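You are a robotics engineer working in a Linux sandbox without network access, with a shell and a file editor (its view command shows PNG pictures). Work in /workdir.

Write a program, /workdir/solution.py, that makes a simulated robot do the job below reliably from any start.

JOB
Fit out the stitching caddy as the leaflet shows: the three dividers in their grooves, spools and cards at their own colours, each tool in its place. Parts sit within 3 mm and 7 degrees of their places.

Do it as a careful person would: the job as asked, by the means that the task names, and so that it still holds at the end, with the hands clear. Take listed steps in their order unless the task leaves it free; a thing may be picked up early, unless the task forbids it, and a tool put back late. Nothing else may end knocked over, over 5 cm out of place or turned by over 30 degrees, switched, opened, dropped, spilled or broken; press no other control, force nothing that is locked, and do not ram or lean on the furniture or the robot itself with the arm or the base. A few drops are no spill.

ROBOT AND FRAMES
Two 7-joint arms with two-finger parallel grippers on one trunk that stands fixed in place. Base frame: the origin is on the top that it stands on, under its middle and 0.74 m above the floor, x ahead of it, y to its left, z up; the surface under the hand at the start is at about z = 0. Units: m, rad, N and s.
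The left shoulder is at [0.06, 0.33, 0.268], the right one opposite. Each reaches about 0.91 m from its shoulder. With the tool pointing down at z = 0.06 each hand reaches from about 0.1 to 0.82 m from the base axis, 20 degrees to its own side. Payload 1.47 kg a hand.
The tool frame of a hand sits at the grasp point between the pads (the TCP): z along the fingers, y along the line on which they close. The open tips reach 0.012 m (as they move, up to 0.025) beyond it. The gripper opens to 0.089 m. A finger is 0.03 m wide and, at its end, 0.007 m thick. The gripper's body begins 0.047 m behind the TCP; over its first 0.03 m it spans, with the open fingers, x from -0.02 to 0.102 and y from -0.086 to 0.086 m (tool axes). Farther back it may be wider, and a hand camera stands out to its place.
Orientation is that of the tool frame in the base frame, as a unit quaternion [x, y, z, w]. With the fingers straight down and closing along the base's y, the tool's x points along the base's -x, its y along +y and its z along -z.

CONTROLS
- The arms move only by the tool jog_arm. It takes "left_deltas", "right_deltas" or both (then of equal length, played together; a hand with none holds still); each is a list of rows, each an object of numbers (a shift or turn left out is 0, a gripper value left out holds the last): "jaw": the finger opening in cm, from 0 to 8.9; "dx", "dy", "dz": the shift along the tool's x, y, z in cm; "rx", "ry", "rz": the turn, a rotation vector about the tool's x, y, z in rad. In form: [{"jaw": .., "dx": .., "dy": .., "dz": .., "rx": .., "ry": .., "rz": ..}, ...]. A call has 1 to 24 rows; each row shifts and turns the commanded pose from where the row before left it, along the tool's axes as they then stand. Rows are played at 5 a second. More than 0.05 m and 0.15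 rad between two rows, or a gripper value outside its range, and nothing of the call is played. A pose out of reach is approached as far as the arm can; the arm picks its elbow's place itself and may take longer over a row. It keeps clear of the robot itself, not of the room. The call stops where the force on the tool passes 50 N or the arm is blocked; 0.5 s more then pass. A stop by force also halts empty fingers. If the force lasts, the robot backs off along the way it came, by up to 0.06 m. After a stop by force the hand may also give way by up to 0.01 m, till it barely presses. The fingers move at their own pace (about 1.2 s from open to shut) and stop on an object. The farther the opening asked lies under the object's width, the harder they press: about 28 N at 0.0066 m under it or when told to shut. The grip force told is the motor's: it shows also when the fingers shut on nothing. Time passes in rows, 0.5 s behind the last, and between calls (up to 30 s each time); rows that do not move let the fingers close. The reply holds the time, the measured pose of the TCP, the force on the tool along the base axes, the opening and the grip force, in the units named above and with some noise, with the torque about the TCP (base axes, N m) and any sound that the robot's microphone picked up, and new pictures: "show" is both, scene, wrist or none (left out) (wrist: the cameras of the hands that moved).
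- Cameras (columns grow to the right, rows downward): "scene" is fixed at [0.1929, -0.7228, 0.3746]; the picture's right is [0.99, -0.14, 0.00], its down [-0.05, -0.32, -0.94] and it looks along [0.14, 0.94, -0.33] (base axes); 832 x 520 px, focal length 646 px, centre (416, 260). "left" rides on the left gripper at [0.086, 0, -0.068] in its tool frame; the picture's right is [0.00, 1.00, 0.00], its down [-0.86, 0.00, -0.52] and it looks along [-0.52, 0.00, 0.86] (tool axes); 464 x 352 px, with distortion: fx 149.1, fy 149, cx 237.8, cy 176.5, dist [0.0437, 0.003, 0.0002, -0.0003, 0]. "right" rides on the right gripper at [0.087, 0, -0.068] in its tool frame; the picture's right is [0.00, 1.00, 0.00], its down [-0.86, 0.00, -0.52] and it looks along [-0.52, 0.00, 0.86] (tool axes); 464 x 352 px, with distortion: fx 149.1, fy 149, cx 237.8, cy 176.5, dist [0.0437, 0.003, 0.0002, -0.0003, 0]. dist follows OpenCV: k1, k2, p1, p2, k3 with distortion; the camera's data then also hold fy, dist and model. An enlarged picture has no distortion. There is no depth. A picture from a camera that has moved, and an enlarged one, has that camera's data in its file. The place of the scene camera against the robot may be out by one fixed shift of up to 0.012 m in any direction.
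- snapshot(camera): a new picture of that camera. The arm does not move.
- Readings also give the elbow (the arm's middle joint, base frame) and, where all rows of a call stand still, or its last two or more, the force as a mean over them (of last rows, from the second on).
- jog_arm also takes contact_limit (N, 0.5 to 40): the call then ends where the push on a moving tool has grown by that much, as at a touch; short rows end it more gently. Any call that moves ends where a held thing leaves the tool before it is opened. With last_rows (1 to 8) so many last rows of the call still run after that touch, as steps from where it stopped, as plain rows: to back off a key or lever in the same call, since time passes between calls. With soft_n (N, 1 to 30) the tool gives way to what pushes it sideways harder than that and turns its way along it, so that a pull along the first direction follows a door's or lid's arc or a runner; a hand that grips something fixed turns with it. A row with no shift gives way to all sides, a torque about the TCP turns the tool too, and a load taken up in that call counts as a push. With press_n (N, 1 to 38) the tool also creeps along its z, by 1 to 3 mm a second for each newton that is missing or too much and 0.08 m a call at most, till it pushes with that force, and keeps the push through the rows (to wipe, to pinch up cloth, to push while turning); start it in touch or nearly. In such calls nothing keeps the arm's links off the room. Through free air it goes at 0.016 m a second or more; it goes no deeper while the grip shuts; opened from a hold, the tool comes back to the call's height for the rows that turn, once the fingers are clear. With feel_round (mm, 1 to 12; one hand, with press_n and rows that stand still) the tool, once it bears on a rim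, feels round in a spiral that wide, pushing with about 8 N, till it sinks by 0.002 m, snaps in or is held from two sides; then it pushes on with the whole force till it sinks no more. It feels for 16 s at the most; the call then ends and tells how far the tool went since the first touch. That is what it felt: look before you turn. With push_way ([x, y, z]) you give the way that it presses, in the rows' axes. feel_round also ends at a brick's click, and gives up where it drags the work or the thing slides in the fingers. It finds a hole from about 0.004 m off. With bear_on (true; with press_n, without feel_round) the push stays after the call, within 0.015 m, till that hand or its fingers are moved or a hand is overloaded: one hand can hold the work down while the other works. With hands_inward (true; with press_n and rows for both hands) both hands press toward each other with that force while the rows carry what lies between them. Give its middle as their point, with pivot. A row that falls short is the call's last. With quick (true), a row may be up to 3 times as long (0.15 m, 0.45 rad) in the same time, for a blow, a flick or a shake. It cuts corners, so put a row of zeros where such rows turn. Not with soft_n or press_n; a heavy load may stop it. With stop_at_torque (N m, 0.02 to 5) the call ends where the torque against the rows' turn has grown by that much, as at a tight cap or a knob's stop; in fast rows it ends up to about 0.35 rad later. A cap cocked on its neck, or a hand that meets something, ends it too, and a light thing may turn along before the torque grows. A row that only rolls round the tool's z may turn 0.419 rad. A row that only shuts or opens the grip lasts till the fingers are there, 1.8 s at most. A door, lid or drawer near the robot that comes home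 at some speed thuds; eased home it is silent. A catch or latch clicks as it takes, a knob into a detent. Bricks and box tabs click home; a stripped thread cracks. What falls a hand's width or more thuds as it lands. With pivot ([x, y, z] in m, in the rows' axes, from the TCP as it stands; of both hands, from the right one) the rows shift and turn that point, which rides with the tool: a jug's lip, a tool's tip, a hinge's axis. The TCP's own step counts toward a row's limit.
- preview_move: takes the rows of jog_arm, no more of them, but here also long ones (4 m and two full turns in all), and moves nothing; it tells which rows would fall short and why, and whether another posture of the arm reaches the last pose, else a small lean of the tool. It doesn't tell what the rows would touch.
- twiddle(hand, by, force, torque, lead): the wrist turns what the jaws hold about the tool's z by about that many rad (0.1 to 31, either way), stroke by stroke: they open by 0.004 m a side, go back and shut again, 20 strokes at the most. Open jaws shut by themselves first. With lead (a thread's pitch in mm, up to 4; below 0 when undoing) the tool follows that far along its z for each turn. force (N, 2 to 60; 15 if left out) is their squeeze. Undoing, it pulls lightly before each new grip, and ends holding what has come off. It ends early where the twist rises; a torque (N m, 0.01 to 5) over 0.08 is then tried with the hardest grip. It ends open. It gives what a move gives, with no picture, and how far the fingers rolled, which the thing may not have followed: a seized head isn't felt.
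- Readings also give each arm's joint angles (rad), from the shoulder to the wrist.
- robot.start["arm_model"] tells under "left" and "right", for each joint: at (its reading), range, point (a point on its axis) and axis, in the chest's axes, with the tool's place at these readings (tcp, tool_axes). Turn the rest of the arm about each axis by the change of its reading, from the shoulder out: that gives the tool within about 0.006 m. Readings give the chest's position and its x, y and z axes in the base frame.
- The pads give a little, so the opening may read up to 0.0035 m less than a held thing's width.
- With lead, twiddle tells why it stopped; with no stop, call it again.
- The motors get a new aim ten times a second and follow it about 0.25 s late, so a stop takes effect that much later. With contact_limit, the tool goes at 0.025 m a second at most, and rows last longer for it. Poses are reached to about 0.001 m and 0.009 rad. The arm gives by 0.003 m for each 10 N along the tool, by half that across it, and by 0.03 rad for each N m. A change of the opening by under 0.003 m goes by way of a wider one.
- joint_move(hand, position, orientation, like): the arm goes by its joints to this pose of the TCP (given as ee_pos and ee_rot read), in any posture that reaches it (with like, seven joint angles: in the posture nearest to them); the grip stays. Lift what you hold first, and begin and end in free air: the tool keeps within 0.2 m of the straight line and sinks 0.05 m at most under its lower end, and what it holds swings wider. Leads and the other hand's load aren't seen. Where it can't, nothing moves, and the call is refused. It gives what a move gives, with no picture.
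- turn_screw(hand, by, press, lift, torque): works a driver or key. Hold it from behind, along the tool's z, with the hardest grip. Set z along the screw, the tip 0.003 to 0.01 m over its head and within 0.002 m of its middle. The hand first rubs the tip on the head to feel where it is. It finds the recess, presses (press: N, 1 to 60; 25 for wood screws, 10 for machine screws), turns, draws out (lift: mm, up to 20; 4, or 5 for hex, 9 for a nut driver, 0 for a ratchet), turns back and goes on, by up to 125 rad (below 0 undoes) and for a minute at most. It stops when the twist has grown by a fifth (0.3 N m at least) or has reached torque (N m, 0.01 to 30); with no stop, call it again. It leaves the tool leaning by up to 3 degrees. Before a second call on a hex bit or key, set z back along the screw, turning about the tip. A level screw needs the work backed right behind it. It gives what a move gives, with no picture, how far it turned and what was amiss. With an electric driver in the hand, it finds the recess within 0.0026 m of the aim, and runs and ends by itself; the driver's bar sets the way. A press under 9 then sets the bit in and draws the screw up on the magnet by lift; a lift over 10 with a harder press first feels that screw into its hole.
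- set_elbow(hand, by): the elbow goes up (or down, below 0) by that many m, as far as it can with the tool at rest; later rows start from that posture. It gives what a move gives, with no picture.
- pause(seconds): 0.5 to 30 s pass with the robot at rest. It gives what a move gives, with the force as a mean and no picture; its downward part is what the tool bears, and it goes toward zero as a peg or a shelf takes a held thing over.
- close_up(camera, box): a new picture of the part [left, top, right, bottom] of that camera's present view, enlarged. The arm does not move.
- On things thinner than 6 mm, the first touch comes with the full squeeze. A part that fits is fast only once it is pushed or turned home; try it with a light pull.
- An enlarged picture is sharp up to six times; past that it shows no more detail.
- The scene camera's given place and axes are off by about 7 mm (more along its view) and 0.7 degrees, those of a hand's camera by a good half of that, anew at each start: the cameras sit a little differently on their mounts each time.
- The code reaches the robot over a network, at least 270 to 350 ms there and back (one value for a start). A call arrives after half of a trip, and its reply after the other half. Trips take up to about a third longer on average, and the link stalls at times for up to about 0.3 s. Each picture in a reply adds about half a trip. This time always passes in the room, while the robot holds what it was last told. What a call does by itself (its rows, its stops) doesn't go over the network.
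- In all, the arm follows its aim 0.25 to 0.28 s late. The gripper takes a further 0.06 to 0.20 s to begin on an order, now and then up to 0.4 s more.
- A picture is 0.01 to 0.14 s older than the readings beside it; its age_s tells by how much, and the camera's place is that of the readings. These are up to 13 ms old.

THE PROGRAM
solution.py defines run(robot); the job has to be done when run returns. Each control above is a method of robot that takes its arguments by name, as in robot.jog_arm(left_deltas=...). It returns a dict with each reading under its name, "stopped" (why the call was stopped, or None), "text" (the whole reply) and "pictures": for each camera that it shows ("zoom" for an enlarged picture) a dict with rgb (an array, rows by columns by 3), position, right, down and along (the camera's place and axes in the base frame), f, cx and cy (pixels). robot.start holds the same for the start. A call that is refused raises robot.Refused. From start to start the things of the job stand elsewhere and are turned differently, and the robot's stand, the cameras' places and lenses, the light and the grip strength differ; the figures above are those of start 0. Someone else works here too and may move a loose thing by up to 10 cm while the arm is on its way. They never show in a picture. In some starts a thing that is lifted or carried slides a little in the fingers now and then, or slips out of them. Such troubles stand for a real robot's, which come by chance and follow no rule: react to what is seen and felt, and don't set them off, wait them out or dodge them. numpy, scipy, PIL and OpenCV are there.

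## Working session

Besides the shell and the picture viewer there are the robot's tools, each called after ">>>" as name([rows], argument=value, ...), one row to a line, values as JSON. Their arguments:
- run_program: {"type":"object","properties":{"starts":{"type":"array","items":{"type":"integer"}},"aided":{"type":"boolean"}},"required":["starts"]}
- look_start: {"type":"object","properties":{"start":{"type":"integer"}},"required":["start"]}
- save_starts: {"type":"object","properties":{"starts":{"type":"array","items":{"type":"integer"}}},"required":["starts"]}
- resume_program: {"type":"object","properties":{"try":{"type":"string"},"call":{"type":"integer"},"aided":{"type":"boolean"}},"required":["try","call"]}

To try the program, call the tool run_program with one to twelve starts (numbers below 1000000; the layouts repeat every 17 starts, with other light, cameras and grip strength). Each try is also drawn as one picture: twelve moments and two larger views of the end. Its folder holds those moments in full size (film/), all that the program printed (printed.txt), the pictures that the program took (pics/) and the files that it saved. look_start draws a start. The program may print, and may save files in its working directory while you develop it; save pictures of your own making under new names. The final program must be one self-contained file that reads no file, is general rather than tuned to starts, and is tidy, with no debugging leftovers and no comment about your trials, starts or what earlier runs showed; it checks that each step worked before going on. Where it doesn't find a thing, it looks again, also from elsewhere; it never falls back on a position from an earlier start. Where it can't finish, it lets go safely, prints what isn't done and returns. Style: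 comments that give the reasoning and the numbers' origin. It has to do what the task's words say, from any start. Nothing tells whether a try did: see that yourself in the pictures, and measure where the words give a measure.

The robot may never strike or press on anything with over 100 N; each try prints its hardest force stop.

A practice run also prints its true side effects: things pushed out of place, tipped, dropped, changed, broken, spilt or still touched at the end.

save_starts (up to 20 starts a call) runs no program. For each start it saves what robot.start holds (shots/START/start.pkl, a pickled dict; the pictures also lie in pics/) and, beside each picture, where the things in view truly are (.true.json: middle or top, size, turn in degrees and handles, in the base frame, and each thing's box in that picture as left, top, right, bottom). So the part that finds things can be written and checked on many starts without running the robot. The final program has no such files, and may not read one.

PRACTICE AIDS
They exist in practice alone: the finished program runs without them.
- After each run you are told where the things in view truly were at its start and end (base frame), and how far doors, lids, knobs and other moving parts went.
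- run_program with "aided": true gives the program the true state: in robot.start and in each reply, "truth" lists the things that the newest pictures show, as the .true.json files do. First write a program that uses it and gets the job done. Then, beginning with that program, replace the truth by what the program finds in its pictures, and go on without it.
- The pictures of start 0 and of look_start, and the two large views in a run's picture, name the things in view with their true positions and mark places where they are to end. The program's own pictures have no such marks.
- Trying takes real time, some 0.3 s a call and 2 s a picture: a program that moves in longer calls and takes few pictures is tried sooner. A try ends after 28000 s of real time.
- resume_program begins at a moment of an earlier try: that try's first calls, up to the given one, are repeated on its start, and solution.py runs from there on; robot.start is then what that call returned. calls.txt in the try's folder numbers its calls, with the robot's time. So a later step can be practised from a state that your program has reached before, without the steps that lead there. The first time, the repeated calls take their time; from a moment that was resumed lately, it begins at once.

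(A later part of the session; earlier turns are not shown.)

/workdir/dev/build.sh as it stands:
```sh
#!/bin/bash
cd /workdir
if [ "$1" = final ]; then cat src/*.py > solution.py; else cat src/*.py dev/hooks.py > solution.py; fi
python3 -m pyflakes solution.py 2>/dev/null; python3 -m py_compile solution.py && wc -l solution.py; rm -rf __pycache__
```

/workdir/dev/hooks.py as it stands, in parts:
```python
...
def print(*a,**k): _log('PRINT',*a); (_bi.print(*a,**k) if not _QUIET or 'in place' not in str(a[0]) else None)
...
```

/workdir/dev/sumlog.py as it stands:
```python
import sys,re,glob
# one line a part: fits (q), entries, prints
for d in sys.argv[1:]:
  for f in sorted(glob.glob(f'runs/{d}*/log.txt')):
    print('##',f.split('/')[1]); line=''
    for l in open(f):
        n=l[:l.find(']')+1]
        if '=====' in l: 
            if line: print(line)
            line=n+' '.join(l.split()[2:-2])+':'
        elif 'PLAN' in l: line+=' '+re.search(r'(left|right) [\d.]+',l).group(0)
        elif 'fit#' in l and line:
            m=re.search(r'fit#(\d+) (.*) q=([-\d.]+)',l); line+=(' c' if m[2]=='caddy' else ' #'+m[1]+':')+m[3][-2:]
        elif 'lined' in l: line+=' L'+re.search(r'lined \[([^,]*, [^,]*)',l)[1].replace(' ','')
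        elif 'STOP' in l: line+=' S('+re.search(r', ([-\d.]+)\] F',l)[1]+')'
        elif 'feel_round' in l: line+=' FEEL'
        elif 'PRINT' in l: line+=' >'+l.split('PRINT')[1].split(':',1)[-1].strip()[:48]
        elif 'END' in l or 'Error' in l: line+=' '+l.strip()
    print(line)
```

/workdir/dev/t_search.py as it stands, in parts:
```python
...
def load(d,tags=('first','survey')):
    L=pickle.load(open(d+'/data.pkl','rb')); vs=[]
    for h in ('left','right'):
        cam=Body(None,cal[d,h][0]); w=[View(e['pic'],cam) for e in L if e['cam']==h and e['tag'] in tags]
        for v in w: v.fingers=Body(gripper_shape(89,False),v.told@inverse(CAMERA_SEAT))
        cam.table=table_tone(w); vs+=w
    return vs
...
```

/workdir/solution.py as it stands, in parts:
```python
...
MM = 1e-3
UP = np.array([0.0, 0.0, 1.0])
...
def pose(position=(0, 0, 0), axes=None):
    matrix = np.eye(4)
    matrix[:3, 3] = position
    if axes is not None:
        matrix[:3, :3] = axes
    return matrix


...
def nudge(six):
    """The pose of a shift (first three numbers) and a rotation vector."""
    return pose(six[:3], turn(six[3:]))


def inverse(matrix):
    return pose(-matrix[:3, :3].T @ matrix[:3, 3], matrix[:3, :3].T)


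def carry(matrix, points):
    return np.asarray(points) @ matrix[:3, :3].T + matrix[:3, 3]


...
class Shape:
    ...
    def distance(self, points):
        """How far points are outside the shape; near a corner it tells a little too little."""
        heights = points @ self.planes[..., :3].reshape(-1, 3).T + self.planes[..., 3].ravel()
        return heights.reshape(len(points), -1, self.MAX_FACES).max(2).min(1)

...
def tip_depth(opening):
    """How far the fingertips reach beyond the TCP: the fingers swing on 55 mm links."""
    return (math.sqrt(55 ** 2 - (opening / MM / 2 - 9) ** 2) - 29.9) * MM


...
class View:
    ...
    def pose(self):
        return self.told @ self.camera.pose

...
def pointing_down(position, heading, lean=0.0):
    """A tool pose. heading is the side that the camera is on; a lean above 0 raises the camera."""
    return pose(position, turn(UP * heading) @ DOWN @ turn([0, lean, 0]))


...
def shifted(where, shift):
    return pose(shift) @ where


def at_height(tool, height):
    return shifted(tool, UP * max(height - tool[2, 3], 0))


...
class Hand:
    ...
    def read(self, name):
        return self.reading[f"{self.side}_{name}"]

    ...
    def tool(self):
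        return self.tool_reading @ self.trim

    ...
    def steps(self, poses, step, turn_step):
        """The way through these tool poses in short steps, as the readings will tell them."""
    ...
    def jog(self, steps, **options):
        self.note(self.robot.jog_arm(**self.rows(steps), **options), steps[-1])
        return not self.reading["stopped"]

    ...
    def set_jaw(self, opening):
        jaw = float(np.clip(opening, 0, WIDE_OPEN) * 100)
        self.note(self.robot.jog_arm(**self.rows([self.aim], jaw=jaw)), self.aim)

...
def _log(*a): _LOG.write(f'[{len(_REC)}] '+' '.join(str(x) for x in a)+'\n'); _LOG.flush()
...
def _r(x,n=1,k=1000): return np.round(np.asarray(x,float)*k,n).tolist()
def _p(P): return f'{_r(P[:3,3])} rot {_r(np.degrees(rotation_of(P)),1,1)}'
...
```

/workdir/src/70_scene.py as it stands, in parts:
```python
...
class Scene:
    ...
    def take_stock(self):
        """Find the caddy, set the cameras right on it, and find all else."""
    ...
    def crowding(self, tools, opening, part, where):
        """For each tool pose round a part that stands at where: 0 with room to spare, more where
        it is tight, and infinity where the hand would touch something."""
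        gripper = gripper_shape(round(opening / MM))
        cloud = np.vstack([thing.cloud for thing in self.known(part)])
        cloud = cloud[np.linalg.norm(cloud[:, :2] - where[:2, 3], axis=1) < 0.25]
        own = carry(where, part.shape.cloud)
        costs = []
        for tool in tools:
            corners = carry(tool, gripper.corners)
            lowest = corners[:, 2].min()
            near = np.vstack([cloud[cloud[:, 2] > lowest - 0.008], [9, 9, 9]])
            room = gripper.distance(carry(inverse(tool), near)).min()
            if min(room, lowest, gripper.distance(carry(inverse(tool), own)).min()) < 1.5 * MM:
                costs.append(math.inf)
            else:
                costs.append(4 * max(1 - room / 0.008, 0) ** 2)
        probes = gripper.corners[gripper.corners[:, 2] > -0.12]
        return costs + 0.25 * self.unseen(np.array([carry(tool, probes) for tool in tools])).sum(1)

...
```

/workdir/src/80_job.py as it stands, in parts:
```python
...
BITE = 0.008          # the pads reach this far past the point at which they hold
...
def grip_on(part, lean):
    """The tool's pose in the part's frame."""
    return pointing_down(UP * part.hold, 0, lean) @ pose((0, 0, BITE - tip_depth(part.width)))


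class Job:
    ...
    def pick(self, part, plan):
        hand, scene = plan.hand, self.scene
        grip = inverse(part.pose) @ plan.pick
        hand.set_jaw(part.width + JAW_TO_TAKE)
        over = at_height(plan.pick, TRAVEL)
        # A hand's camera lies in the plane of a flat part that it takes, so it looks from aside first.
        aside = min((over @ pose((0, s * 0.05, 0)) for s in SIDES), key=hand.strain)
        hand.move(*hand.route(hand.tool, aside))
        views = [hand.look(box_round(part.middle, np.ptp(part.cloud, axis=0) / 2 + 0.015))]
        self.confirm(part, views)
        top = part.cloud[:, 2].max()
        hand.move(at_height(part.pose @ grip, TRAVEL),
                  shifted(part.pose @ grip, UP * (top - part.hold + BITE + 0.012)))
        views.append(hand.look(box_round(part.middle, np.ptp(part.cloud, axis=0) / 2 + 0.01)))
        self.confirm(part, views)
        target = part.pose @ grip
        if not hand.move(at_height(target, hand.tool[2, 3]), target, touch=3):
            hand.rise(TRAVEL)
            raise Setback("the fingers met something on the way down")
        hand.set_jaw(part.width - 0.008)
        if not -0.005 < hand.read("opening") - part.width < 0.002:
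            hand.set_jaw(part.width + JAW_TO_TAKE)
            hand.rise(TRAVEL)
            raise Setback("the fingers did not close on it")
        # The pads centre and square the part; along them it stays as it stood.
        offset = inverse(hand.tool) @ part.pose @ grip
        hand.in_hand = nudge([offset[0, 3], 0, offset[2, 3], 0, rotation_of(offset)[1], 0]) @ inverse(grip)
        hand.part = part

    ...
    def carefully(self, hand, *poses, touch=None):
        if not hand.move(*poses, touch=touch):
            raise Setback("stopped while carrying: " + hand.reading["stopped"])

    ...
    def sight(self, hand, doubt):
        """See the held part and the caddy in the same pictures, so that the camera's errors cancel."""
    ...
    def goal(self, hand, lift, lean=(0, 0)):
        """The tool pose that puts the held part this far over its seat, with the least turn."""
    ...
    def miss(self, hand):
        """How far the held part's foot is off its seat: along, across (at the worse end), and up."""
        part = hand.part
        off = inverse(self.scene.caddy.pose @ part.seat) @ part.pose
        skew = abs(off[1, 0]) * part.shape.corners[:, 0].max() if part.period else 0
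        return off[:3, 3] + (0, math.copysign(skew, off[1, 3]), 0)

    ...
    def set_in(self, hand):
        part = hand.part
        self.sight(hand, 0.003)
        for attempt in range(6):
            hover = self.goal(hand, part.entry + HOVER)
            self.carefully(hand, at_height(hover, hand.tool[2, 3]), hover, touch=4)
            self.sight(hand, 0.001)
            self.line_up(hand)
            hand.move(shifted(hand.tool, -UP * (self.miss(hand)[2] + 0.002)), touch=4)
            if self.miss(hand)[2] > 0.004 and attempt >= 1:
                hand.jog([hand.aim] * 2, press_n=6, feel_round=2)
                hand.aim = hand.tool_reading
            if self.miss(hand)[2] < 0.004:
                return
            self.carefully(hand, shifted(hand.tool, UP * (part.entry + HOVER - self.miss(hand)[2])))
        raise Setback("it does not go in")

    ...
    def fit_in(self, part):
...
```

View /workdir/start0/pics/000_scene.png

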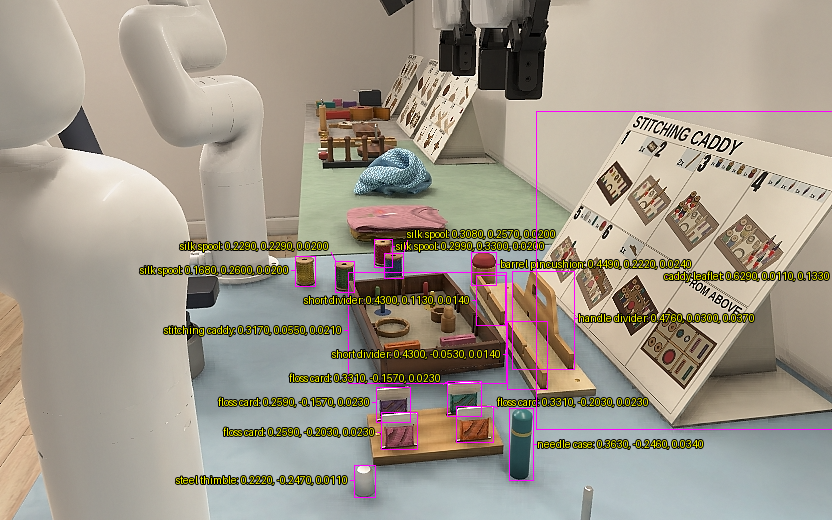

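```bash
cd /workdir; python3 dev/sumlog.py 012 | grep -E "##|divider" | cut -c1-330; cat > dev/t_mom.py <<'E'
import pickle,sys,numpy as np
for run in sys.argv[1:]:
    st,rec=pickle.load(open(f'runs/{run}/rec.pkl','rb'))
    for i,(n,kw,r) in enumerate(rec):
        if n=='jog_arm' and isinstance(r,dict) and r['stopped']:
            h='left' if 'left_deltas' in kw else 'right'
            print(run[-1],i,h[0],np.round(np.array(r[h+'_ee_pos'])[2]*1e3,1),r[h+'_wrist_force'],r[h+'_moment'],r[h+'_opening'],r[h+'_gripper_force'])
E
python3 dev/t_mom.py 012_start0 012_start3 | head -60
```

```text
## 012_start0
[45]short divider: left 0.91 #7:95 #8:96 c88 #10:88 c87 #12:86 L0.15,0.23 S(46.9) c76 #14:98 >in place, 0.4 mm and 0.8 degrees off, fit 0.98
[74]short divider: left 1.73 #15:93 #16:95 c88 #18:84 c85 #20:82 L0.05,-0.39 S(72.6) c87 #22:85 L-0.34,0.42 S(47.1) c89 #24:97 >in place, 0.4 mm and 0.3 degrees off, fit 0.97
[355]handle divider: right 2.12 #81:89 #82:93 c87 #84:88 c84 #86:96 L0.03,-0.78 S(110.2) c84 #88:88 L0.72,1.08 S(108.3) FEEL c83 #90:87 L-0.16,-1.24 S(116.0) FEEL c81 #92:90 L-0.32,-0.19 S(104.2) FEEL c84 #94:86 L-0.93,1.0 S(103.4) S(85.4) c89 #96:98 >in place, 0.6 mm and 0.8 degrees off, fit 0.98 [471] END cpu 124
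## 012_start1
[45]short divider: left 0.87 #7:97 #8:97 c87 #10:87 c87 #12:85 L-0.02,-0.38 S(73.7) c88 #14:85 L-0.09,1.24 S(48.0) c88 #16:99 >in place, 1.0 mm and 0.3 degrees off, fit 0.99
[100]short divider: left 1.3 #17:97 #18:95 c89 #20:85 c88 #22:89 L0.32,-0.12 S(72.9) c88 #24:87 L-0.3,1.1 S(47.2) c85 #26:98 >in place, 0.7 mm and 0.2 degrees off, fit 0.98
[342]handle divider: left 2.37 #88:93 #89:96 c88 #91:86 c84 #93:85 L0.04,0.24 S(87.1) c85 #95:00 >in place, 0.2 mm and 0.8 degrees off, fit 1.00 [377] END cpu 128
## 012_start2
[47]short divider: left 0.9 #8:94 #9:90 c84 #11:71 #12:69 c82 #14:69 #15:69 L0.73,-0.11 S(71.1) c85 #17:75 #18:76 L-0.17,0.84 S(45.3) c82 #20:97 >in place, 0.4 mm and 0.1 degrees off, fit 0.97
[101]short divider: left 1.33 #21:94 #22:82 c85 #24:73 #25:65 c83 #27:64 #28:76 L0.58,-0.57 S(72.7) c82 #30:63 #31:66 L-0.13,-0.98 S(70.8) S(46.4) c87 #33:96 >in place, 0.3 mm and 0.1 degrees off, fit 0.96
[376]handle divider: right 2.64 #87:90 #88:92 c81 #90:86 c78 #92:86 L-0.24,-0.39 S(91.0) c83 #94:00 >in place, 0.3 mm and 0.5 degrees off, fit 1.00 [416] END cpu 160
## 012_start3
[45]short divider: left 0.91 #7:94 #8:94 c79 #10:78 #11:80 c75 #13:77 #14:79 L0.02,-0.48 S(69.7) c75 #16:79 L-0.47,-0.04 S(71.1) S(61.8) c81 #18:75 #19:79 L-0.44,-0.51 S(69.3) FEEL c81 #21:97 >in place, 0.6 mm and 0.5 degrees off, fit 0.97
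[116]short divider: left 1.33 #22:91 #23:94 c86 #25:76 #26:79 c83 #28:76 #29:81 L-0.32,0.11 S(45.5) c85 #31:96 >in place, 0.6 mm and 0.7 degrees off, fit 0.96
[369]handle divider: left 2.14 #90:88 #91:92 c79 #93:86 c76 #95:89 L-0.29,0.15 S(100.9) c76 #97:88 L-0.77,0.9 S(115.0) S(88.8) c79 #99:00 >in place, 0.4 mm and 0.6 degrees off, fit 1.00 [420] END cpu 145
0 69 l 46.9 [-0.1, 0.9, 0.6] [0.02, 0.02, -0.01] 0.006 27.9
0 102 l 72.6 [-0.6, 0.6, -0.1] [0.04, -0.02, 0.04] 0.0062 27.4
0 118 l 47.1 [0.0, 1.1, 1.2] [0.01, -0.03, 0.02] 0.0062 27.1
0 140 l 61.9 [0.8, -0.5, -0.2] [0.0, -0.06, 0.01] 0.0284 25.9
0 262 l 61.2 [-0.5, 0.5, 1.0] [-0.03, 0.0, -0.03] 0.0284 25.0
0 295 r 60.8 [0.7, -0.6, 0.5] [-0.01, 0.0, -0.01] 0.0176 20.1
0 325 r 79.2 [0.0, -0.6, -0.4] [0.02, 0.02, 0.02] 0.0178 21.5
0 350 l 52.1 [-0.1, 0.7, 0.5] [0.0, 0.0, -0.01] 0.0381 27.6
0 389 r 110.2 [0.5, 0.5, 0.3] [-0.05, -0.02, 0.03] 0.006 26.8
0 407 r 108.3 [0.0, 0.1, 0.6] [0.0, 0.01, 0.04] 0.006 26.4
0 426 r 116.0 [1.3, 0.9, -0.1] [0.0, -0.08, -0.05] 0.006 27.0
0 444 r 104.2 [1.6, 0.5, -0.4] [0.03, -0.11, 0.04] 0.006 26.6
0 463 r 103.4 [-0.7, -0.9, 0.9] [-0.18, 0.01, 0.01] 0.006 27.0
0 464 r 85.4 [0.4, 0.0, -0.1] [0.0, -0.03, 0.0] 0.006 26.8
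3 79 l 69.7 [-0.6, -0.2, 0.5] [-0.03, 0.0, -0.02] 0.0059 23.3
3 91 l 71.1 [0.0, -1.0, 0.5] [-0.06, 0.01, -0.02] 0.0059 23.8
3 92 l 61.8 [0.2, 0.6, 1.5] [0.03, 0.04, 0.02] 0.0059 23.4
3 110 l 69.3 [0.2, -0.6, -0.3] [0.0, -0.01, -0.02] 0.0059 23.1
3 142 l 45.5 [0.8, 0.4, 0.1] [-0.03, 0.06, 0.0] 0.006 23.6
3 167 l 59.3 [-0.5, 0.0, 0.6] [0.01, 0.01, 0.0] 0.0298 23.0
3 275 l 63.0 [-0.9, 0.0, -0.5] [0.02, 0.03, 0.0] 0.0284 23.9
3 298 r 58.1 [0.0, 0.2, 0.7] [0.03, -0.03, 0.02] 0.0173 17.0
3 330 l 77.8 [-0.3, -0.5, 0.3] [-0.03, 0.0, 0.0] 0.018 19.3
3 364 l 54.0 [-1.3, 0.4, 0.7] [-0.03, 0.0, 0.02] 0.038 23.8
3 394 l 100.9 [-1.4, -0.1, -0.2] [-0.01, 0.04, 0.09] 0.0061 23.3
3 412 l 115.0 [-1.0, 0.8, -0.5] [0.01, 0.02, 0.01] 0.0061 22.4
3 413 l 88.8 [0.4, 0.0, 0.8] [0.0, 0.02, 0.01] 0.0061 23.0
```

```bash
cd /workdir; python3 - <<'E'
import re
p='src/70_scene.py'; s=open(p).read()
s=s.replace("if min(room, lowest, gripper.distance(carry(inverse(tool), own)).min()) < 1.5 * MM:","if min(room, lowest) < 1.5 * MM or gripper.distance(carry(inverse(tool), own)).min() < 0.3 * MM:")
open(p,'w').write(s)
p='src/80_job.py'; s=open(p).read()
s=s.replace("hand.set_jaw(part.width - 0.008)","hand.set_jaw(part.width - 0.012)")
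s=s.replace("""    return pointing_down(UP * part.hold, 0, lean) @ pose((0, 0, BITE - tip_depth(part.width)))""","""    hold = part.hold + (0.015 * abs(math.sin(lean)) if part.period else 0)
    return pointing_down(UP * hold, 0, lean) @ pose((0, 0, BITE - tip_depth(part.width)))""")
open(p,'w').write(s)
E
cat > dev/exp_entry.py <<'E'

def _wiggle(job,hand,press,amp):
    part=hand.part; base=hand.tool; foot=part.pose; half=part.shape.corners[:,0].max()
    poses=[]
    for k in range(1,25):
        t=2*math.pi*k/24
        d=nudge([0.8*amp*math.sin(4*t),amp*math.sin(3*t),0,0,0,(amp/half*math.sin(2*t) if half>0.05 else 0)])
        poses.append(foot@d@inverse(foot)@base@inverse(hand.trim))
    hand.aim=hand.tool_reading
    hand.jog(poses,press_n=press); hand.aim=hand.tool_reading
_set_in=Job.set_in
def _exp(self,hand):
    part=hand.part; rng=np.random.default_rng(len(_REC)); half=part.shape.corners[:,0].max()
    n={'short divider':5,'handle divider':8}.get(part.name,3)
    self.sight(hand,0.003)
    for trial in range(n):
        hover=self.goal(hand,part.entry+0.004)
        self.carefully(hand,at_height(hover,hand.tool[2,3]),hover,touch=4)
        c0=self.scene.caddy.pose.copy(); h0=hand.in_hand.copy()
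        self.sight(hand,0.002)
        if trial: _log('EXP   caddy moved',_p(inverse(c0)@self.scene.caddy.pose),'pivot',_p(inverse(h0)@hand.in_hand))
        tilt=(0.0015/half if half>0.05 and trial%2 else 0)
        e=np.array([rng.uniform(-.6,.6)*MM,rng.choice([-1,1])*rng.uniform(.6,1.1)*MM,0,0,tilt,rng.uniform(-.6,.6)*MM/half*(half>0.05)])
        g=self.goal(hand,part.entry+0.003)@hand.in_hand@nudge(e)@inverse(hand.in_hand)
        self.carefully(hand,g,touch=4)
        m=self.miss(hand); hand.aim=hand.tool_reading
        hand.jog(hand.steps([shifted(hand.tool,-UP*0.007)],0.001,0.03),contact_limit=2)
        out=[round((self.miss(hand)[2]-part.entry)/MM,1)]; press=(1.5,3)[(trial//2)%2]
        if hand.reading['stopped']:
            for k in range(3):
                _wiggle(self,hand,press,0.0013); out.append(round((self.miss(hand)[2]-part.entry)/MM,1))
                if self.miss(hand)[2]<0.002: break
        _log('EXP',part.name,'miss',_r(m[:2],2),'tilt',tilt>0,'press',press,'depths',out,'of',part.entry*1000)
        self.carefully(hand,shifted(hand.tool,UP*(part.entry+0.004-self.miss(hand)[2])),touch=10)
    _set_in(self,hand)
Job.set_in=_exp
def _jr(self):
    self.scene.take_stock()
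    for part in self.scene.parts:
        if part.name in('short divider','handle divider','teal card','orange card'): self.fit_in(part)
Job.run=_jr
E
dev/build.sh; cat dev/exp_entry.py >> solution.py; sed -i 's/hand.jog(\[hand.aim\] \* 2, press_n=6, feel_round=2)/_wiggle(self,hand,2,0.0013)/' solution.py
```

```text
1492 solution.py
```

>>> run_program(starts=[0,3], aided=true)

```text
start 0: the program ran to its end; ended at 594 s after 298 calls; force stops 0; side effects: none; picture: runs/014_start0/film.png
truly, at the start (base frame, m): stitching caddy middle [0.317, 0.055, 0.021], turned -84.0 degrees; handle divider middle [0.476, 0.03, 0.037], turned -90.0 degrees; short divider middle [0.43, 0.113, 0.014], turned -90.0 degrees; short divider middle [0.43, -0.053, 0.014], turned -90.0 degrees; silk spool middle [0.299, 0.33, 0.02], turned 86.0 degrees; silk spool middle [0.168, 0.26, 0.02], turned 158.0 degrees; silk spool middle [0.229, 0.229, 0.02], turned 137.0 degrees; silk spool middle [0.308, 0.257, 0.02], turned 162.0 degrees; floss card middle [0.259, -0.203, 0.023], turned -90.0 degrees; floss card middle [0.259, -0.157, 0.023], turned -90.0 degrees; floss card middle [0.331, -0.203, 0.023], turned -90.0 degrees; floss card middle [0.331, -0.157, 0.023], turned -90.0 degrees; barrel pincushion middle [0.449, 0.222, 0.024], turned 96.0 degrees; needle case middle [0.363, -0.246, 0.034], turned -77.0 degrees; steel thimble middle [0.222, -0.247, 0.011], turned -178.0 degrees; caddy leaflet middle [0.629, 0.011, 0.133], turned -89.0 degrees
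truly, at the end (base frame, m): stitching caddy middle [0.317, 0.052, 0.021], turned -85.0 degrees; handle divider middle [0.317, 0.051, 0.045], turned -86.0 degrees; short divider middle [0.314, 0.089, 0.022], turned 4.0 degrees; short divider middle [0.43, -0.053, 0.014], turned -90.0 degrees; silk spool middle [0.299, 0.33, 0.02], turned 86.0 degrees; silk spool middle [0.168, 0.26, 0.02], turned 158.0 degrees; silk spool middle [0.229, 0.229, 0.02], turned 137.0 degrees; silk spool middle [0.308, 0.257, 0.02], turned 162.0 degrees; floss card middle [0.259, -0.203, 0.023], turned -90.0 degrees; floss card middle [0.259, -0.157, 0.023], turned -90.0 degrees; floss card middle [0.287, -0.01, 0.031], turned -85.0 degrees; floss card middle [0.331, -0.157, 0.023], turned -90.0 degrees; barrel pincushion middle [0.449, 0.222, 0.024], turned 96.0 degrees; needle case middle [0.363, -0.246, 0.034], turned -77.0 degrees; steel thimble middle [0.222, -0.247, 0.011], turned -178.0 degrees; caddy leaflet middle [0.629, 0.011, 0.133], turned -89.0 degrees
short divider: no hand can take it there
short divider: no hand can take it there
short divider: no hand can take it there
short divider: no hand can take it there
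teal card: it is not where it was
teal card: it is nowhere to be seen
teal card: it is nowhere to be seen
teal card: it is nowhere to be seen

start 3: the program ran to its end; ended at 660 s after 345 calls; force stops 0; side effects: none; picture: runs/014_start3/film.png
truly, at the start (base frame, m): stitching caddy middle [0.305, 0.03, 0.021], turned -90.0 degrees; handle divider middle [0.476, 0.03, 0.037], turned -90.0 degrees; short divider middle [0.43, 0.113, 0.014], turned -90.0 degrees; short divider middle [0.43, -0.053, 0.014], turned -90.0 degrees; silk spool middle [0.396, 0.331, 0.02], turned 81.0 degrees; silk spool middle [0.114, 0.143, 0.02], turned 80.0 degrees; silk spool middle [0.205, 0.262, 0.02], turned -31.0 degrees; silk spool middle [0.291, 0.241, 0.02], turned -41.0 degrees; floss card middle [0.259, -0.203, 0.023], turned -90.0 degrees; floss card middle [0.259, -0.157, 0.023], turned -90.0 degrees; floss card middle [0.331, -0.203, 0.023], turned -90.0 degrees; floss card middle [0.331, -0.157, 0.023], turned -90.0 degrees; barrel pincushion middle [0.431, 0.263, 0.024], turned 27.0 degrees; needle case middle [0.193, 0.065, 0.034], turned 63.0 degrees; steel thimble middle [0.478, -0.31, 0.011], turned -30.0 degrees; caddy leaflet middle [0.613, 0.008, 0.133], turned -91.0 degrees
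truly, at the end (base frame, m): stitching caddy middle [0.304, 0.063, 0.021], turned -95.0 degrees; handle divider middle [0.304, 0.065, 0.054], turned -95.0 degrees; short divider middle [0.307, 0.101, 0.022], turned -5.0 degrees; short divider middle [0.3, 0.025, 0.022], turned -5.0 degrees; silk spool middle [0.396, 0.331, 0.02], turned 81.0 degrees; silk spool middle [0.114, 0.143, 0.02], turned 80.0 degrees; silk spool middle [0.205, 0.262, 0.02], turned -31.0 degrees; silk spool middle [0.291, 0.241, 0.02], turned -41.0 degrees; floss card middle [0.259, -0.203, 0.023], turned -90.0 degrees; floss card middle [0.259, -0.157, 0.023], turned -90.0 degrees; floss card middle [0.294, -0.018, 0.015], turned 58.0 degrees; floss card middle [0.256, -0.025, 0.035], turned -95.0 degrees; barrel pincushion middle [0.431, 0.263, 0.024], turned 27.0 degrees; needle case middle [0.193, 0.065, 0.034], turned 63.0 degrees; steel thimble middle [0.478, -0.31, 0.011], turned -30.0 degrees; caddy leaflet middle [0.613, 0.008, 0.133], turned -91.0 degrees
teal card: it is not in the fingers as it was
orange card: the caddy is not where it was
handle divider: stopped while carrying: stopped in row 4 (left hand): the force on the tool changed by as much as was asked; the commanded pose now lies on the row's line, as far along as the tool got
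```

```bash
cd /workdir; for s in 0 3; do grep -E "EXP|=====|PRINT|PLAN" runs/014_start$s/log.txt | cut -c1-170; done
```

```text
[45] ===== short divider cpu 62
[50] PLAN short divider left 0.91 pick [431.0, 113.0, 39.0] [-0.53, 0.43, -1.04] place [315.0, 93.0, 47.0] [-0.75, 0.35, 0.85] z [-0.0, 0.0, -1.0] [0.0, 0.0, -1.0]
[72] EXP short divider miss [0.5, -0.76] tilt False press 1.5 depths [np.float64(-1.4), np.float64(-6.7), np.float64(-15.4), np.float64(-25.7)] of 27.799999999999997
[77] EXP   caddy moved [-0.1, 1.2, 0.0] rot [-0.0, 0.0, 0.4] pivot [-0.1, -0.0, -0.1] rot [-0.1, -0.1, -0.0]
[82] EXP short divider miss [0.78, 0.65] tilt True press 1.5 depths [np.float64(0.2), np.float64(-5.2), np.float64(-13.9), np.float64(-22.9)] of 27.799999999999997
[87] EXP   caddy moved [0.0, 0.8, -0.0] rot [0.0, 0.0, 0.3] pivot [-0.0, 0.0, -0.0] rot [0.0, -0.1, 0.0]
[91] EXP short divider miss [0.9, 0.83] tilt False press 3 depths [np.float64(-2.9), np.float64(-19.2), np.float64(-28.3)] of 27.799999999999997
[96] EXP   caddy moved [0.2, 1.0, 0.0] rot [-0.0, 0.0, 0.6] pivot [0.0, 0.0, 0.1] rot [0.1, -0.1, -0.0]
[100] EXP short divider miss [0.59, 0.74] tilt True press 3 depths [np.float64(-4.1), np.float64(-20.8), np.float64(-27.9)] of 27.799999999999997
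[105] EXP   caddy moved [0.6, -0.4, 0.0] rot [0.0, -0.0, 0.5] pivot [0.2, -0.0, 0.6] rot [0.1, -0.7, 0.1]
[107] EXP short divider miss [-0.2, -0.53] tilt False press 1.5 depths [np.float64(-4.7)] of 27.799999999999997
[129] PRINT short divider: in place, 0.4 mm and 0.6 degrees off, fit 1.00
[129] ===== short divider cpu 75
[129] PRINT short divider: no hand can take it there
[129] ===== short divider cpu 76
[129] PRINT short divider: no hand can take it there
[129] ===== short divider cpu 76
[129] PRINT short divider: no hand can take it there
[129] ===== short divider cpu 77
[129] PRINT short divider: no hand can take it there
[129] ===== teal card cpu 77
[134] PLAN teal card right 0.03 pick [332.0, -157.0, 61.0] [0.57, 0.32, -0.58] place [298.0, -44.0, 69.0] [0.88, 0.37, -0.75] z [-0.0, 0.0, -1.0] [0.0, 0.0, -1.0]
[139] PRINT teal card: it is not where it was
[144] PRINT teal card: it is nowhere to be seen
[149] PRINT teal card: it is nowhere to be seen
[154] PRINT teal card: it is nowhere to be seen
[154] ===== orange card cpu 80
[157] PLAN orange card right 0.05 pick [332.0, -204.0, 61.0] [0.43, 0.3, -0.46] place [293.0, -8.0, 69.0] [0.94, 0.4, -0.81] z [-0.0, 0.0, -1.0] [0.0, 0.0, -1.0]
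[173] EXP orange card miss [-1.4, 1.16] tilt False press 1.5 depths [np.float64(-0.9), np.float64(-7.4)] of 8.600000000000001
[176] EXP   caddy moved [-0.1, -0.7, -0.0] rot [0.0, 0.0, -0.4] pivot [-2.6, -0.4, -2.9] rot [-0.1, 2.9, 1.1]
[181] EXP orange card miss [0.22, 1.67] tilt False press 1.5 depths [np.float64(-0.5), np.float64(-3.3), np.float64(-3.2), np.float64(-3.2)] of 8.600000000000001
[184] EXP   caddy moved [-0.7, -0.0, -0.0] rot [0.0, 0.0, -0.2] pivot [2.8, 0.1, 2.0] rot [0.1, -4.1, -0.4]
[187] EXP orange card miss [0.91, 1.33] tilt False press 3 depths [np.float64(0.1), np.float64(-8.4)] of 8.600000000000001
[196] PRINT orange card: in place, 0.5 mm and 0.4 degrees off, fit 0.77
[196] ===== handle divider cpu 97
[200] PLAN handle divider right 2.04 pick [477.0, 30.0, 81.0] [0.71, 0.55, 0.86] place [320.0, 56.0, 89.0] [0.98, 0.46, 0.71] z [0.0, 0.0, -1.0] [0.0, 0.0, -1.0]
[222] EXP handle divider miss [-1.48, 2.83] tilt False press 1.5 depths [np.float64(0.6), np.float64(-5.7), np.float64(-16.7), np.float64(-26.0)] of 27.799999999999997
[227] EXP   caddy moved [-0.2, 1.9, 0.0] rot [0.0, 0.0, -0.3] pivot [0.4, 0.5, -0.6] rot [0.4, 0.1, 0.1]
[229] EXP handle divider miss [-1.46, 1.21] tilt True press 1.5 depths [np.float64(-5.1)] of 27.799999999999997
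[234] EXP   caddy moved [-0.1, -0.1, -0.0] rot [-0.0, -0.0, 0.0] pivot [0.0, 0.2, -0.2] rot [0.2, 0.1, 0.0]
[238] EXP handle divider miss [1.26, 1.56] tilt False press 3 depths [np.float64(-1.0), np.float64(-19.4), np.float64(-27.1)] of 27.799999999999997
[243] EXP   caddy moved [1.5, 0.2, 0.0] rot [-0.0, 0.0, -0.5] pivot [-0.4, 0.3, -0.1] rot [0.3, 0.2, 0.1]
[247] EXP handle divider miss [0.98, 2.77] tilt True press 3 depths [np.float64(-0.8), np.float64(-19.4), np.float64(-27.7)] of 27.799999999999997
[252] EXP   caddy moved [0.9, 0.3, 0.0] rot [-0.0, -0.0, -0.1] pivot [0.0, -0.1, -0.1] rot [-0.0, 0.0, 0.0]
[254] EXP handle divider miss [-0.43, 0.68] tilt False press 1.5 depths [np.float64(-3.1)] of 27.799999999999997
[259] EXP   caddy moved [0.5, -0.2, 0.0] rot [0.0, 0.0, -0.0] pivot [-0.1, 0.0, -0.3] rot [0.0, -0.0, 0.0]
[264] EXP handle divider miss [0.17, -1.63] tilt True press 1.5 depths [np.float64(1.3), np.float64(-1.3), np.float64(-10.9), np.float64(-23.1)] of 27.799999999999997
[269] EXP   caddy moved [0.9, -2.4, 0.0] rot [-0.0, -0.0, -0.4] pivot [-0.0, 0.0, -0.1] rot [0.0, -0.0, -0.0]
[273] EXP handle divider miss [-1.21, 2.21] tilt False press 3 depths [np.float64(-1.3), np.float64(-12.9), np.float64(-27.7)] of 27.799999999999997
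[278] EXP   caddy moved [-0.3, 0.2, 0.0] rot [0.0, -0.0, -0.7] pivot [-0.2, -0.1, -0.0] rot [-0.0, -0.0, 0.0]
[282] EXP handle divider miss [1.01, -0.92] tilt True press 3 depths [np.float64(0.0), np.float64(-10.1), np.float64(-27.4)] of 27.799999999999997
[298] PRINT handle divider: in place, 0.5 mm and 0.3 degrees off, fit 1.00
[45] ===== short divider cpu 61
[50] PLAN short divider left 0.91 pick [430.0, 114.0, 39.0] [-0.53, 0.43, -1.04] place [306.0, 69.0, 47.0] [-0.82, 0.36, 0.82] z [-0.0, -0.0, -1.0] [0.0, 0.0, -1.0]
[72] EXP short divider miss [0.09, 0.36] tilt False press 1.5 depths [np.float64(-2.2), np.float64(-9.3), np.float64(-19.2), np.float64(-28.2)] of 27.799999999999997
[77] EXP   caddy moved [-0.0, 0.7, 0.0] rot [-0.0, 0.0, 0.6] pivot [0.0, 0.1, 0.1] rot [0.2, -0.0, -0.0]
[82] EXP short divider miss [0.48, -0.87] tilt True press 1.5 depths [np.float64(-0.6), np.float64(-5.3), np.float64(-14.5), np.float64(-23.5)] of 27.799999999999997
[87] EXP   caddy moved [0.7, 1.1, 0.0] rot [-0.0, 0.0, 0.5] pivot [-0.1, 0.0, -0.0] rot [0.1, -0.0, 0.0]
[91] EXP short divider miss [1.27, -1.71] tilt False press 3 depths [np.float64(-0.7), np.float64(-15.2), np.float64(-27.6)] of 27.799999999999997
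[96] EXP   caddy moved [0.2, 1.0, 0.0] rot [-0.0, 0.0, 0.2] pivot [-0.1, -0.1, -0.1] rot [-0.1, 0.0, 0.0]
[98] EXP short divider miss [-0.7, -1.58] tilt True press 3 depths [np.float64(-3.6)] of 27.799999999999997
[103] EXP   caddy moved [-0.3, 0.4, 0.0] rot [-0.0, 0.0, 0.0] pivot [0.1, 0.0, 0.2] rot [0.0, -0.0, -0.0]
[108] EXP short divider miss [0.35, 0.44] tilt False press 1.5 depths [np.float64(-3.0), np.float64(-12.9), np.float64(-22.4), np.float64(-27.9)] of 27.799999999999997
[133] PRINT short divider: in place, 0.6 mm and 0.4 degrees off, fit 0.93
[133] ===== short divider cpu 96
[137] PLAN short divider left 1.34 pick [431.0, -52.0, 39.0] [-0.8, 0.53, -0.77] place [309.0, -6.0, 47.0] [-0.93, 0.42, 0.95] z [-0.0, -0.0, -1.0] [-0.0, 0.0, -1.0]
[159] EXP short divider miss [1.13, -0.24] tilt False press 1.5 depths [np.float64(-2.2), np.float64(-8.1), np.float64(-17.5), np.float64(-27.4)] of 27.799999999999997
[164] EXP   caddy moved [-0.5, 1.0, 0.0] rot [-0.0, 0.0, -0.2] pivot [-0.2, 0.0, -0.1] rot [-0.1, -0.0, -0.1]
[169] EXP short divider miss [1.07, 1.44] tilt True press 1.5 depths [np.float64(-0.8), np.float64(-6.3), np.float64(-15.4), np.float64(-22.7)] of 27.799999999999997
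[174] EXP   caddy moved [-1.3, 0.8, 0.0] rot [-0.0, -0.0, -0.2] pivot [0.3, -0.1, 0.2] rot [-0.2, 0.1, -0.0]
[178] EXP short divider miss [1.05, 0.57] tilt False press 3 depths [np.float64(-1.9), np.float64(-16.5), np.float64(-28.0)] of 27.799999999999997
[183] EXP   caddy moved [-0.6, 0.7, 0.0] rot [-0.0, -0.0, 0.1] pivot [-0.5, -0.1, -0.4] rot [-0.0, 0.2, 0.0]
[185] EXP short divider miss [-0.39, 0.86] tilt True press 3 depths [np.float64(-4.6)] of 27.799999999999997
[190] EXP   caddy moved [-0.3, -0.4, 0.0] rot [-0.0, -0.0, -0.1] pivot [0.0, -0.1, 0.2] rot [-0.1, -0.1, 0.1]
[192] EXP short divider miss [0.65, 0.26] tilt False press 1.5 depths [np.float64(-3.7)] of 27.799999999999997
[216] PRINT short divider: in place, 0.4 mm and 0.8 degrees off, fit 0.94
[216] ===== teal card cpu 120
[221] PLAN teal card right 0.05 pick [331.0, -156.0, 61.0] [0.57, 0.32, -0.59] place [275.0, -61.0, 69.0] [0.9, 0.34, -0.89] z [-0.0, 0.0, -1.0] [-0.0, 0.0, -1.0]
[236] EXP teal card miss [-0.95, -0.29] tilt False press 1.5 depths [np.float64(-4.1)] of 8.600000000000001
[239] EXP   caddy moved [0.2, 0.0, -0.0] rot [0.0, 0.0, 0.1] pivot [0.7, -0.1, 1.7] rot [-0.1, 0.7, -0.3]
[244] EXP teal card miss [1.3, 0.67] tilt False press 1.5 depths [np.float64(1.4), np.float64(-6.4), np.float64(-6.4), np.float64(-6.5)] of 8.600000000000001
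[247] EXP   caddy moved [-0.9, -0.2, 0.0] rot [0.0, -0.0, -0.2] pivot [-1.2, 0.3, -2.9] rot [0.5, -1.1, 0.4]
[250] EXP teal card miss [-0.95, 0.48] tilt False press 3 depths [np.float64(-3.6), np.float64(-9.3)] of 8.600000000000001
[276] PRINT teal card: it is not in the fingers as it was
[286] ===== orange card cpu 148
[290] PLAN orange card right 0.08 pick [331.0, -201.0, 61.0] [0.44, 0.3, -0.61] place [273.0, -24.0, 69.0] [0.96, 0.37, -0.96] z [-0.0, 0.0, -1.0] [-0.0, 0.0, -1.0]
[301] PRINT orange card: the caddy is not where it was
[316] ===== handle divider cpu 157
[321] PLAN handle divider left 2.05 pick [476.0, 31.0, 81.0] [-0.62, 0.51, -0.95] place [304.0, 65.0, 89.0] [-0.83, 0.36, -0.83] z [-0.0, -0.0, -1.0] [-0.0, 0.0, -1.0]
[335] PRINT handle divider: stopped while carrying: stopped in row 4 (left hand): the force on the tool changed by as much as was asked; the commanded pose now lies on th
```

```bash
cd /workdir; sed -n '/^\[216\] =====/,/^\[316\]/p' runs/014_start3/log.txt | cut -c1-190 | awk 'NR<8 || NR>42' | head -90
```

```text
[216] ===== teal card cpu 120
[217] jog l 3  t 449.0 [312.0, -3.5, 219.5] F [-0.1, 0.2, 0.1] o 12.6 0.2 q7 0.923  
[218] joi l 0  t 452.3 [251.6, 597.5, 329.5] F [-1.2, -0.3, -0.5] o 12.6 0.0 q7 0.0  
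[219] joi r 0  t 455.1 [361.6, -134.6, 239.3] F [-0.7, 0.3, -0.1] o 88.7 0.1 q7 0.007  
[221] PLAN teal card right 0.05 pick [331.0, -156.0, 61.0] [0.57, 0.32, -0.59] place [275.0, -61.0, 69.0] [0.9, 0.34, -0.89] z [-0.0, 0.0, -1.0] [-0.0, 0.0, -1.0]
[222] jog r 1  t 457.9 [361.9, -135.3, 240.0] F [-0.3, 0.0, 0.4] o 13.1 0.0 q7 0.007  
[223] jog r 5  t 459.7 [330.4, -206.1, 136.7] F [-0.3, 0.2, -0.3] o 13.1 0.1 q7 0.452  
[247]   fit#58 caddy q=0.79 col=0.28 moved [-0.9, -0.2, 0.0] rot [0.0, -0.0, -0.2]
[247]   fit#59 teal card q=0.69 col=0.57 moved [0.1, 0.0, 0.0] rot [0.0, -0.1, -0.1]
[247]   fit#60 teal card q=0.71 col=0.55 moved [-1.4, 0.3, -2.9] rot [0.5, -1.0, 0.5]
[247]   miss [-0.95, 0.56, 8.63] in hand [0.3, -0.2, 59.8] rot [0.0, 0.9, -0.6]
[247] EXP   caddy moved [-0.9, -0.2, 0.0] rot [0.0, -0.0, -0.2] pivot [-1.2, 0.3, -2.9] rot [0.5, -1.1, 0.4]
[248] jog r 1 {'contact_limit': 4} t 518.7 [273.8, -60.3, 77.6] F [0.8, 0.0, 0.9] o 1.8 20.5 q7 0.827  
[249] jog r 7 {'contact_limit': 2} t 521.2 [273.8, -61.1, 72.7] F [0.7, 0.0, -1.3] o 1.8 20.3 q7 0.829 STOP stopped in row 7 (right hand): the force 
[250] jog r 24 {'press_n': 3} t 526.8 [273.9, -61.4, 67.0] F [0.6, 0.8, 3.6] o 1.8 20.2 q7 0.834  
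[250] EXP teal card miss [-0.95, 0.48] tilt False press 3 depths [np.float64(-3.6), np.float64(-9.3)] of 8.600000000000001
[251] jog r 5 {'contact_limit': 10} t 528.6 [274.4, -60.5, 79.2] F [-0.1, -0.9, 1.3] o 1.8 19.9 q7 0.824  
[252]   fit#61 caddy q=0.77 col=0.31 moved [0.9, -0.6, -0.0] rot [-0.0, -0.0, -0.2]
[252]   fit#62 teal card q=0.67 col=0.59 moved [0.6, 0.1, -0.1] rot [-0.5, -0.9, -1.5]
[252]   fit#63 teal card q=0.72 col=0.75 moved [2.0, -0.0, -1.8] rot [0.1, -8.7, 0.2]
[252]   miss [3.35, 1.07, 9.63] in hand [2.9, -0.2, 61.6] rot [-0.4, 10.4, 0.7]
[253] jog r 7 {'contact_limit': 4} t 534.4 [282.1, -61.5, 80.2] F [0.4, -0.8, 0.2] o 1.8 19.9 q7 0.635  
[254]   fit#64 caddy q=0.73 col=0.36 moved [-0.1, 0.1, -0.0] rot [0.0, -0.0, 0.0]
[254]   fit#65 teal card q=0.63 col=0.50 moved [-0.0, -0.1, 0.1] rot [0.0, -0.0, -0.1]
[254]   fit#66 teal card q=0.65 col=0.58 moved [5.1, 0.1, 8.6] rot [0.4, -4.5, -1.0]
[254]   miss [5.13, 0.57, 19.24] in hand [6.3, -0.2, 52.2] rot [0.0, 15.0, 1.7]
[255] jog r 3 {'contact_limit': 4} t 539.8 [281.3, -61.0, 71.5] F [-0.5, -1.3, 0.1] o 1.8 20.3 q7 0.576  
[256] jog r 1 {'contact_limit': 4} t 540.8 [281.1, -60.6, 71.1] F [0.2, -0.5, 0.2] o 1.8 20.3 q7 0.588  
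[257] jog r 1 {'contact_limit': 4} t 541.8 [281.7, -61.7, 71.2] F [-0.5, 0.0, -0.9] o 1.8 20.4 q7 0.567  
[258] jog r 1 {'contact_limit': 4} t 542.7 [281.3, -61.3, 71.1] F [0.7, -1.4, 0.6] o 1.8 20.5 q7 0.572  
[259] jog r 1 {'contact_limit': 4} t 543.8 [281.3, -60.4, 71.0] F [0.8, -1.4, -0.2] o 1.8 20.5 q7 0.59  
[260] jog r 1 {'contact_limit': 4} t 544.9 [281.6, -60.4, 70.8] F [0.2, -0.6, -0.5] o 1.8 20.2 q7 0.578  
[261] jog r 1 {'contact_limit': 4} t 545.9 [281.4, -59.9, 71.1] F [0.5, -2.5, 0.2] o 1.8 20.4 q7 0.595  
[262] jog r 1 {'contact_limit': 4} t 547.0 [281.4, -60.1, 71.0] F [1.0, 0.2, -0.9] o 1.8 20.3 q7 0.59  
[263] jog r 1 {'contact_limit': 4} t 548.2 [281.5, -60.1, 70.9] F [-0.5, -0.7, 3.1] o 1.8 20.0 q7 0.588  
[264] jog r 1 {'contact_limit': 4} t 549.2 [281.5, -60.2, 70.9] F [-0.7, -1.4, 0.0] o 1.8 19.8 q7 0.588  
[265] jog r 1 {'contact_limit': 4} t 550.2 [281.5, -60.2, 70.9] F [0.1, -0.1, 0.5] o 1.8 20.5 q7 0.588  
[266] jog r 1 {'contact_limit': 4} t 551.2 [281.5, -60.2, 70.9] F [-0.8, -0.2, 0.3] o 1.8 20.4 q7 0.588  
[266]   lined [0.47, 0.83, 10.32]
[267] jog r 5 {'contact_limit': 4} t 552.5 [281.4, -60.2, 70.9] F [0.4, -0.7, 1.2] o 1.8 20.2 q7 0.588 STOP stopped in row 2 (right hand): the force 
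[268] jog r 1  t 553.5 [280.3, -60.7, 72.0] F [-0.3, 0.1, 0.2] o 1.8 20.0 q7 0.588  
[269] jog r 2 {'contact_limit': 4} t 554.6 [280.3, -61.5, 71.9] F [-0.8, -0.1, 0.5] o 1.8 20.3 q7 0.571  
[270]   fit#67 caddy q=0.72 col=0.35 moved [-0.1, -0.4, 0.0] rot [-0.0, -0.0, -0.2]
[270]   fit#68 teal card q=0.53 col=0.47 moved [-0.0, 0.2, 0.0] rot [0.0, 0.0, 0.1]
[270]   fit#69 teal card q=0.60 col=0.50 moved [0.2, -0.1, 0.3] rot [0.2, 0.3, 0.7]
[270]   miss [0.54, -0.45, 12.23] in hand [6.4, -0.3, 51.9] rot [0.1, 14.6, 1.0]
[271] jog r 1 {'contact_limit': 4} t 559.8 [279.2, -61.2, 71.4] F [0.8, 0.1, 1.1] o 1.8 20.5 q7 0.6  
[271]   lined [-0.02, -0.11, 11.66]
[272] jog r 5 {'contact_limit': 4} t 561.1 [278.4, -61.2, 71.7] F [-0.1, 0.0, 0.3] o 1.8 20.3 q7 0.597 STOP stopped in row 3 (right hand): the force 
[273] jog r 24 {'press_n': 2} t 566.8 [278.8, -61.6, 71.6] F [0.5, -0.6, 3.0] o 1.8 20.2 q7 0.595  
[274] jog r 1  t 567.8 [278.9, -61.4, 71.5] F [1.0, 0.3, 5.4] o 1.8 20.3 q7 0.595  
[275] jog r 2 {'contact_limit': 4} t 569.0 [278.9, -61.3, 71.5] F [0.3, -0.9, 5.0] o 1.8 20.0 q7 0.593  
[276]   fit#70 caddy q=0.76 col=0.34 moved [0.1, 0.1, 0.0] rot [0.0, -0.0, 0.1]
[276]   fit#71 teal card q=0.52 col=0.57 moved [0.0, -0.2, 0.1] rot [0.0, -0.1, -0.1]
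[276]   fit#72 teal card q=0.43 col=0.59 moved [2.8, -0.0, -2.2] rot [-0.3, -0.4, -0.0]
[276] PRINT teal card: it is not in the fingers as it was
[281] jog r 1  t 576.3 [279.3, -61.3, 71.3] F [0.0, 0.0, -0.2] o 12.7 0.1 q7 0.597  
[282] jog r 4  t 577.9 [279.0, -64.2, 197.3] F [0.0, -1.1, 0.4] o 12.7 0.0 q7 0.625  
[286] ===== orange card cpu 148
[287] jog r 1  t 581.0 [279.2, -62.9, 200.7] F [-0.1, -1.3, 0.2] o 12.7 0.0 q7 0.628  
[288] joi r 0  t 582.9 [384.8, -177.9, 239.5] F [0.8, 0.6, -0.6] o 12.7 0.0 q7 -0.017  
[290] PLAN orange card right 0.08 pick [331.0, -201.0, 61.0] [0.44, 0.3, -0.61] place [273.0, -24.0, 69.0] [0.96, 0.37, -0.96] z [-0.0, 0.0, -1.0] [-0.0, 0.0, -1.0]
[291] jog r 1  t 584.5 [384.9, -177.4, 239.7] F [-0.8, 0.9, -0.6] o 12.7 0.1 q7 -0.016  
[292] jog r 5  t 586.4 [322.6, -253.5, 133.5] F [-1.1, 0.8, 0.7] o 12.7 0.1 q7 0.422  
[293]   fit#73 orange card q=0.72 col=0.39 moved [0.1, -0.8, 0.0] rot [-0.0, -0.0, 9.1]
[294] jog r 4  t 588.9 [330.9, -201.8, 84.2] F [0.6, -0.9, 0.7] o 12.7 0.0 q7 0.405  
[295]   fit#74 orange card q=0.68 col=0.36 moved [-0.0, -0.0, 0.0] rot [-0.0, -0.0, 0.1]
[296] jog r 9 {'contact_limit': 3} t 593.0 [330.0, -202.4, 59.7] F [-0.1, 0.5, 0.5] o 12.7 0.1 q7 0.403  
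[297] jog r 1  t 594.8 [330.8, -202.3, 59.8] F [0.9, -0.9, -0.5] o 1.7 20.2 q7 0.405  
[298] jog r 5 {'contact_limit': 12} t 596.6 [330.5, -201.6, 73.1] F [0.2, 0.1, -0.6] o 1.7 20.4 q7 0.401  
[299] jog r 2  t 597.8 [328.8, -202.7, 107.6] F [0.5, 0.4, 0.5] o 1.7 20.1 q7 0.394  
[300] jog r 10  t 600.6 [272.9, -23.2, 107.6] F [-0.7, -2.8, 1.3] o 2.8 20.7 q7 0.895  
[301]   fit#75 caddy q=0.22 col=0.16 moved [7.2, -8.6, -0.0] rot [0.0, 0.0, -4.9]
[301]   fit#76 orange card q=0.28 col=0.45 moved [1.9, -0.6, -1.6] rot [-0.6, -0.3, -0.1]
[301]   fit#77 orange card q=0.38 col=0.33 moved [0.6, -0.9, 6.5] rot [-0.8, 1.7, 1.1]
[301] PRINT orange card: the caddy is not where it was
[306] jog r 1  t 607.9 [273.7, -22.7, 107.4] F [-0.2, -0.5, 0.8] o 12.7 0.0 q7 0.883  
[307] jog r 3  t 609.4 [272.9, -23.9, 199.5] F [-0.3, -0.2, 0.2] o 12.7 0.1 q7 0.831  
[312] jog l 16  t 615.2 [296.5, 66.1, 204.7] F [0.8, 18.8, 2.8] o 12.6 0.2 q7 0.997  
[316]   search caddy 4 [(0.19, [304.0, 65.0, 0.0], 1.0), (0.02, [247.0, -23.0, -0.0], 1.0), (0.02, [435.0, -81.0, 0.0], 1.0), (0.01, [383.0, 51.0, -0.0], 1.0)]
```

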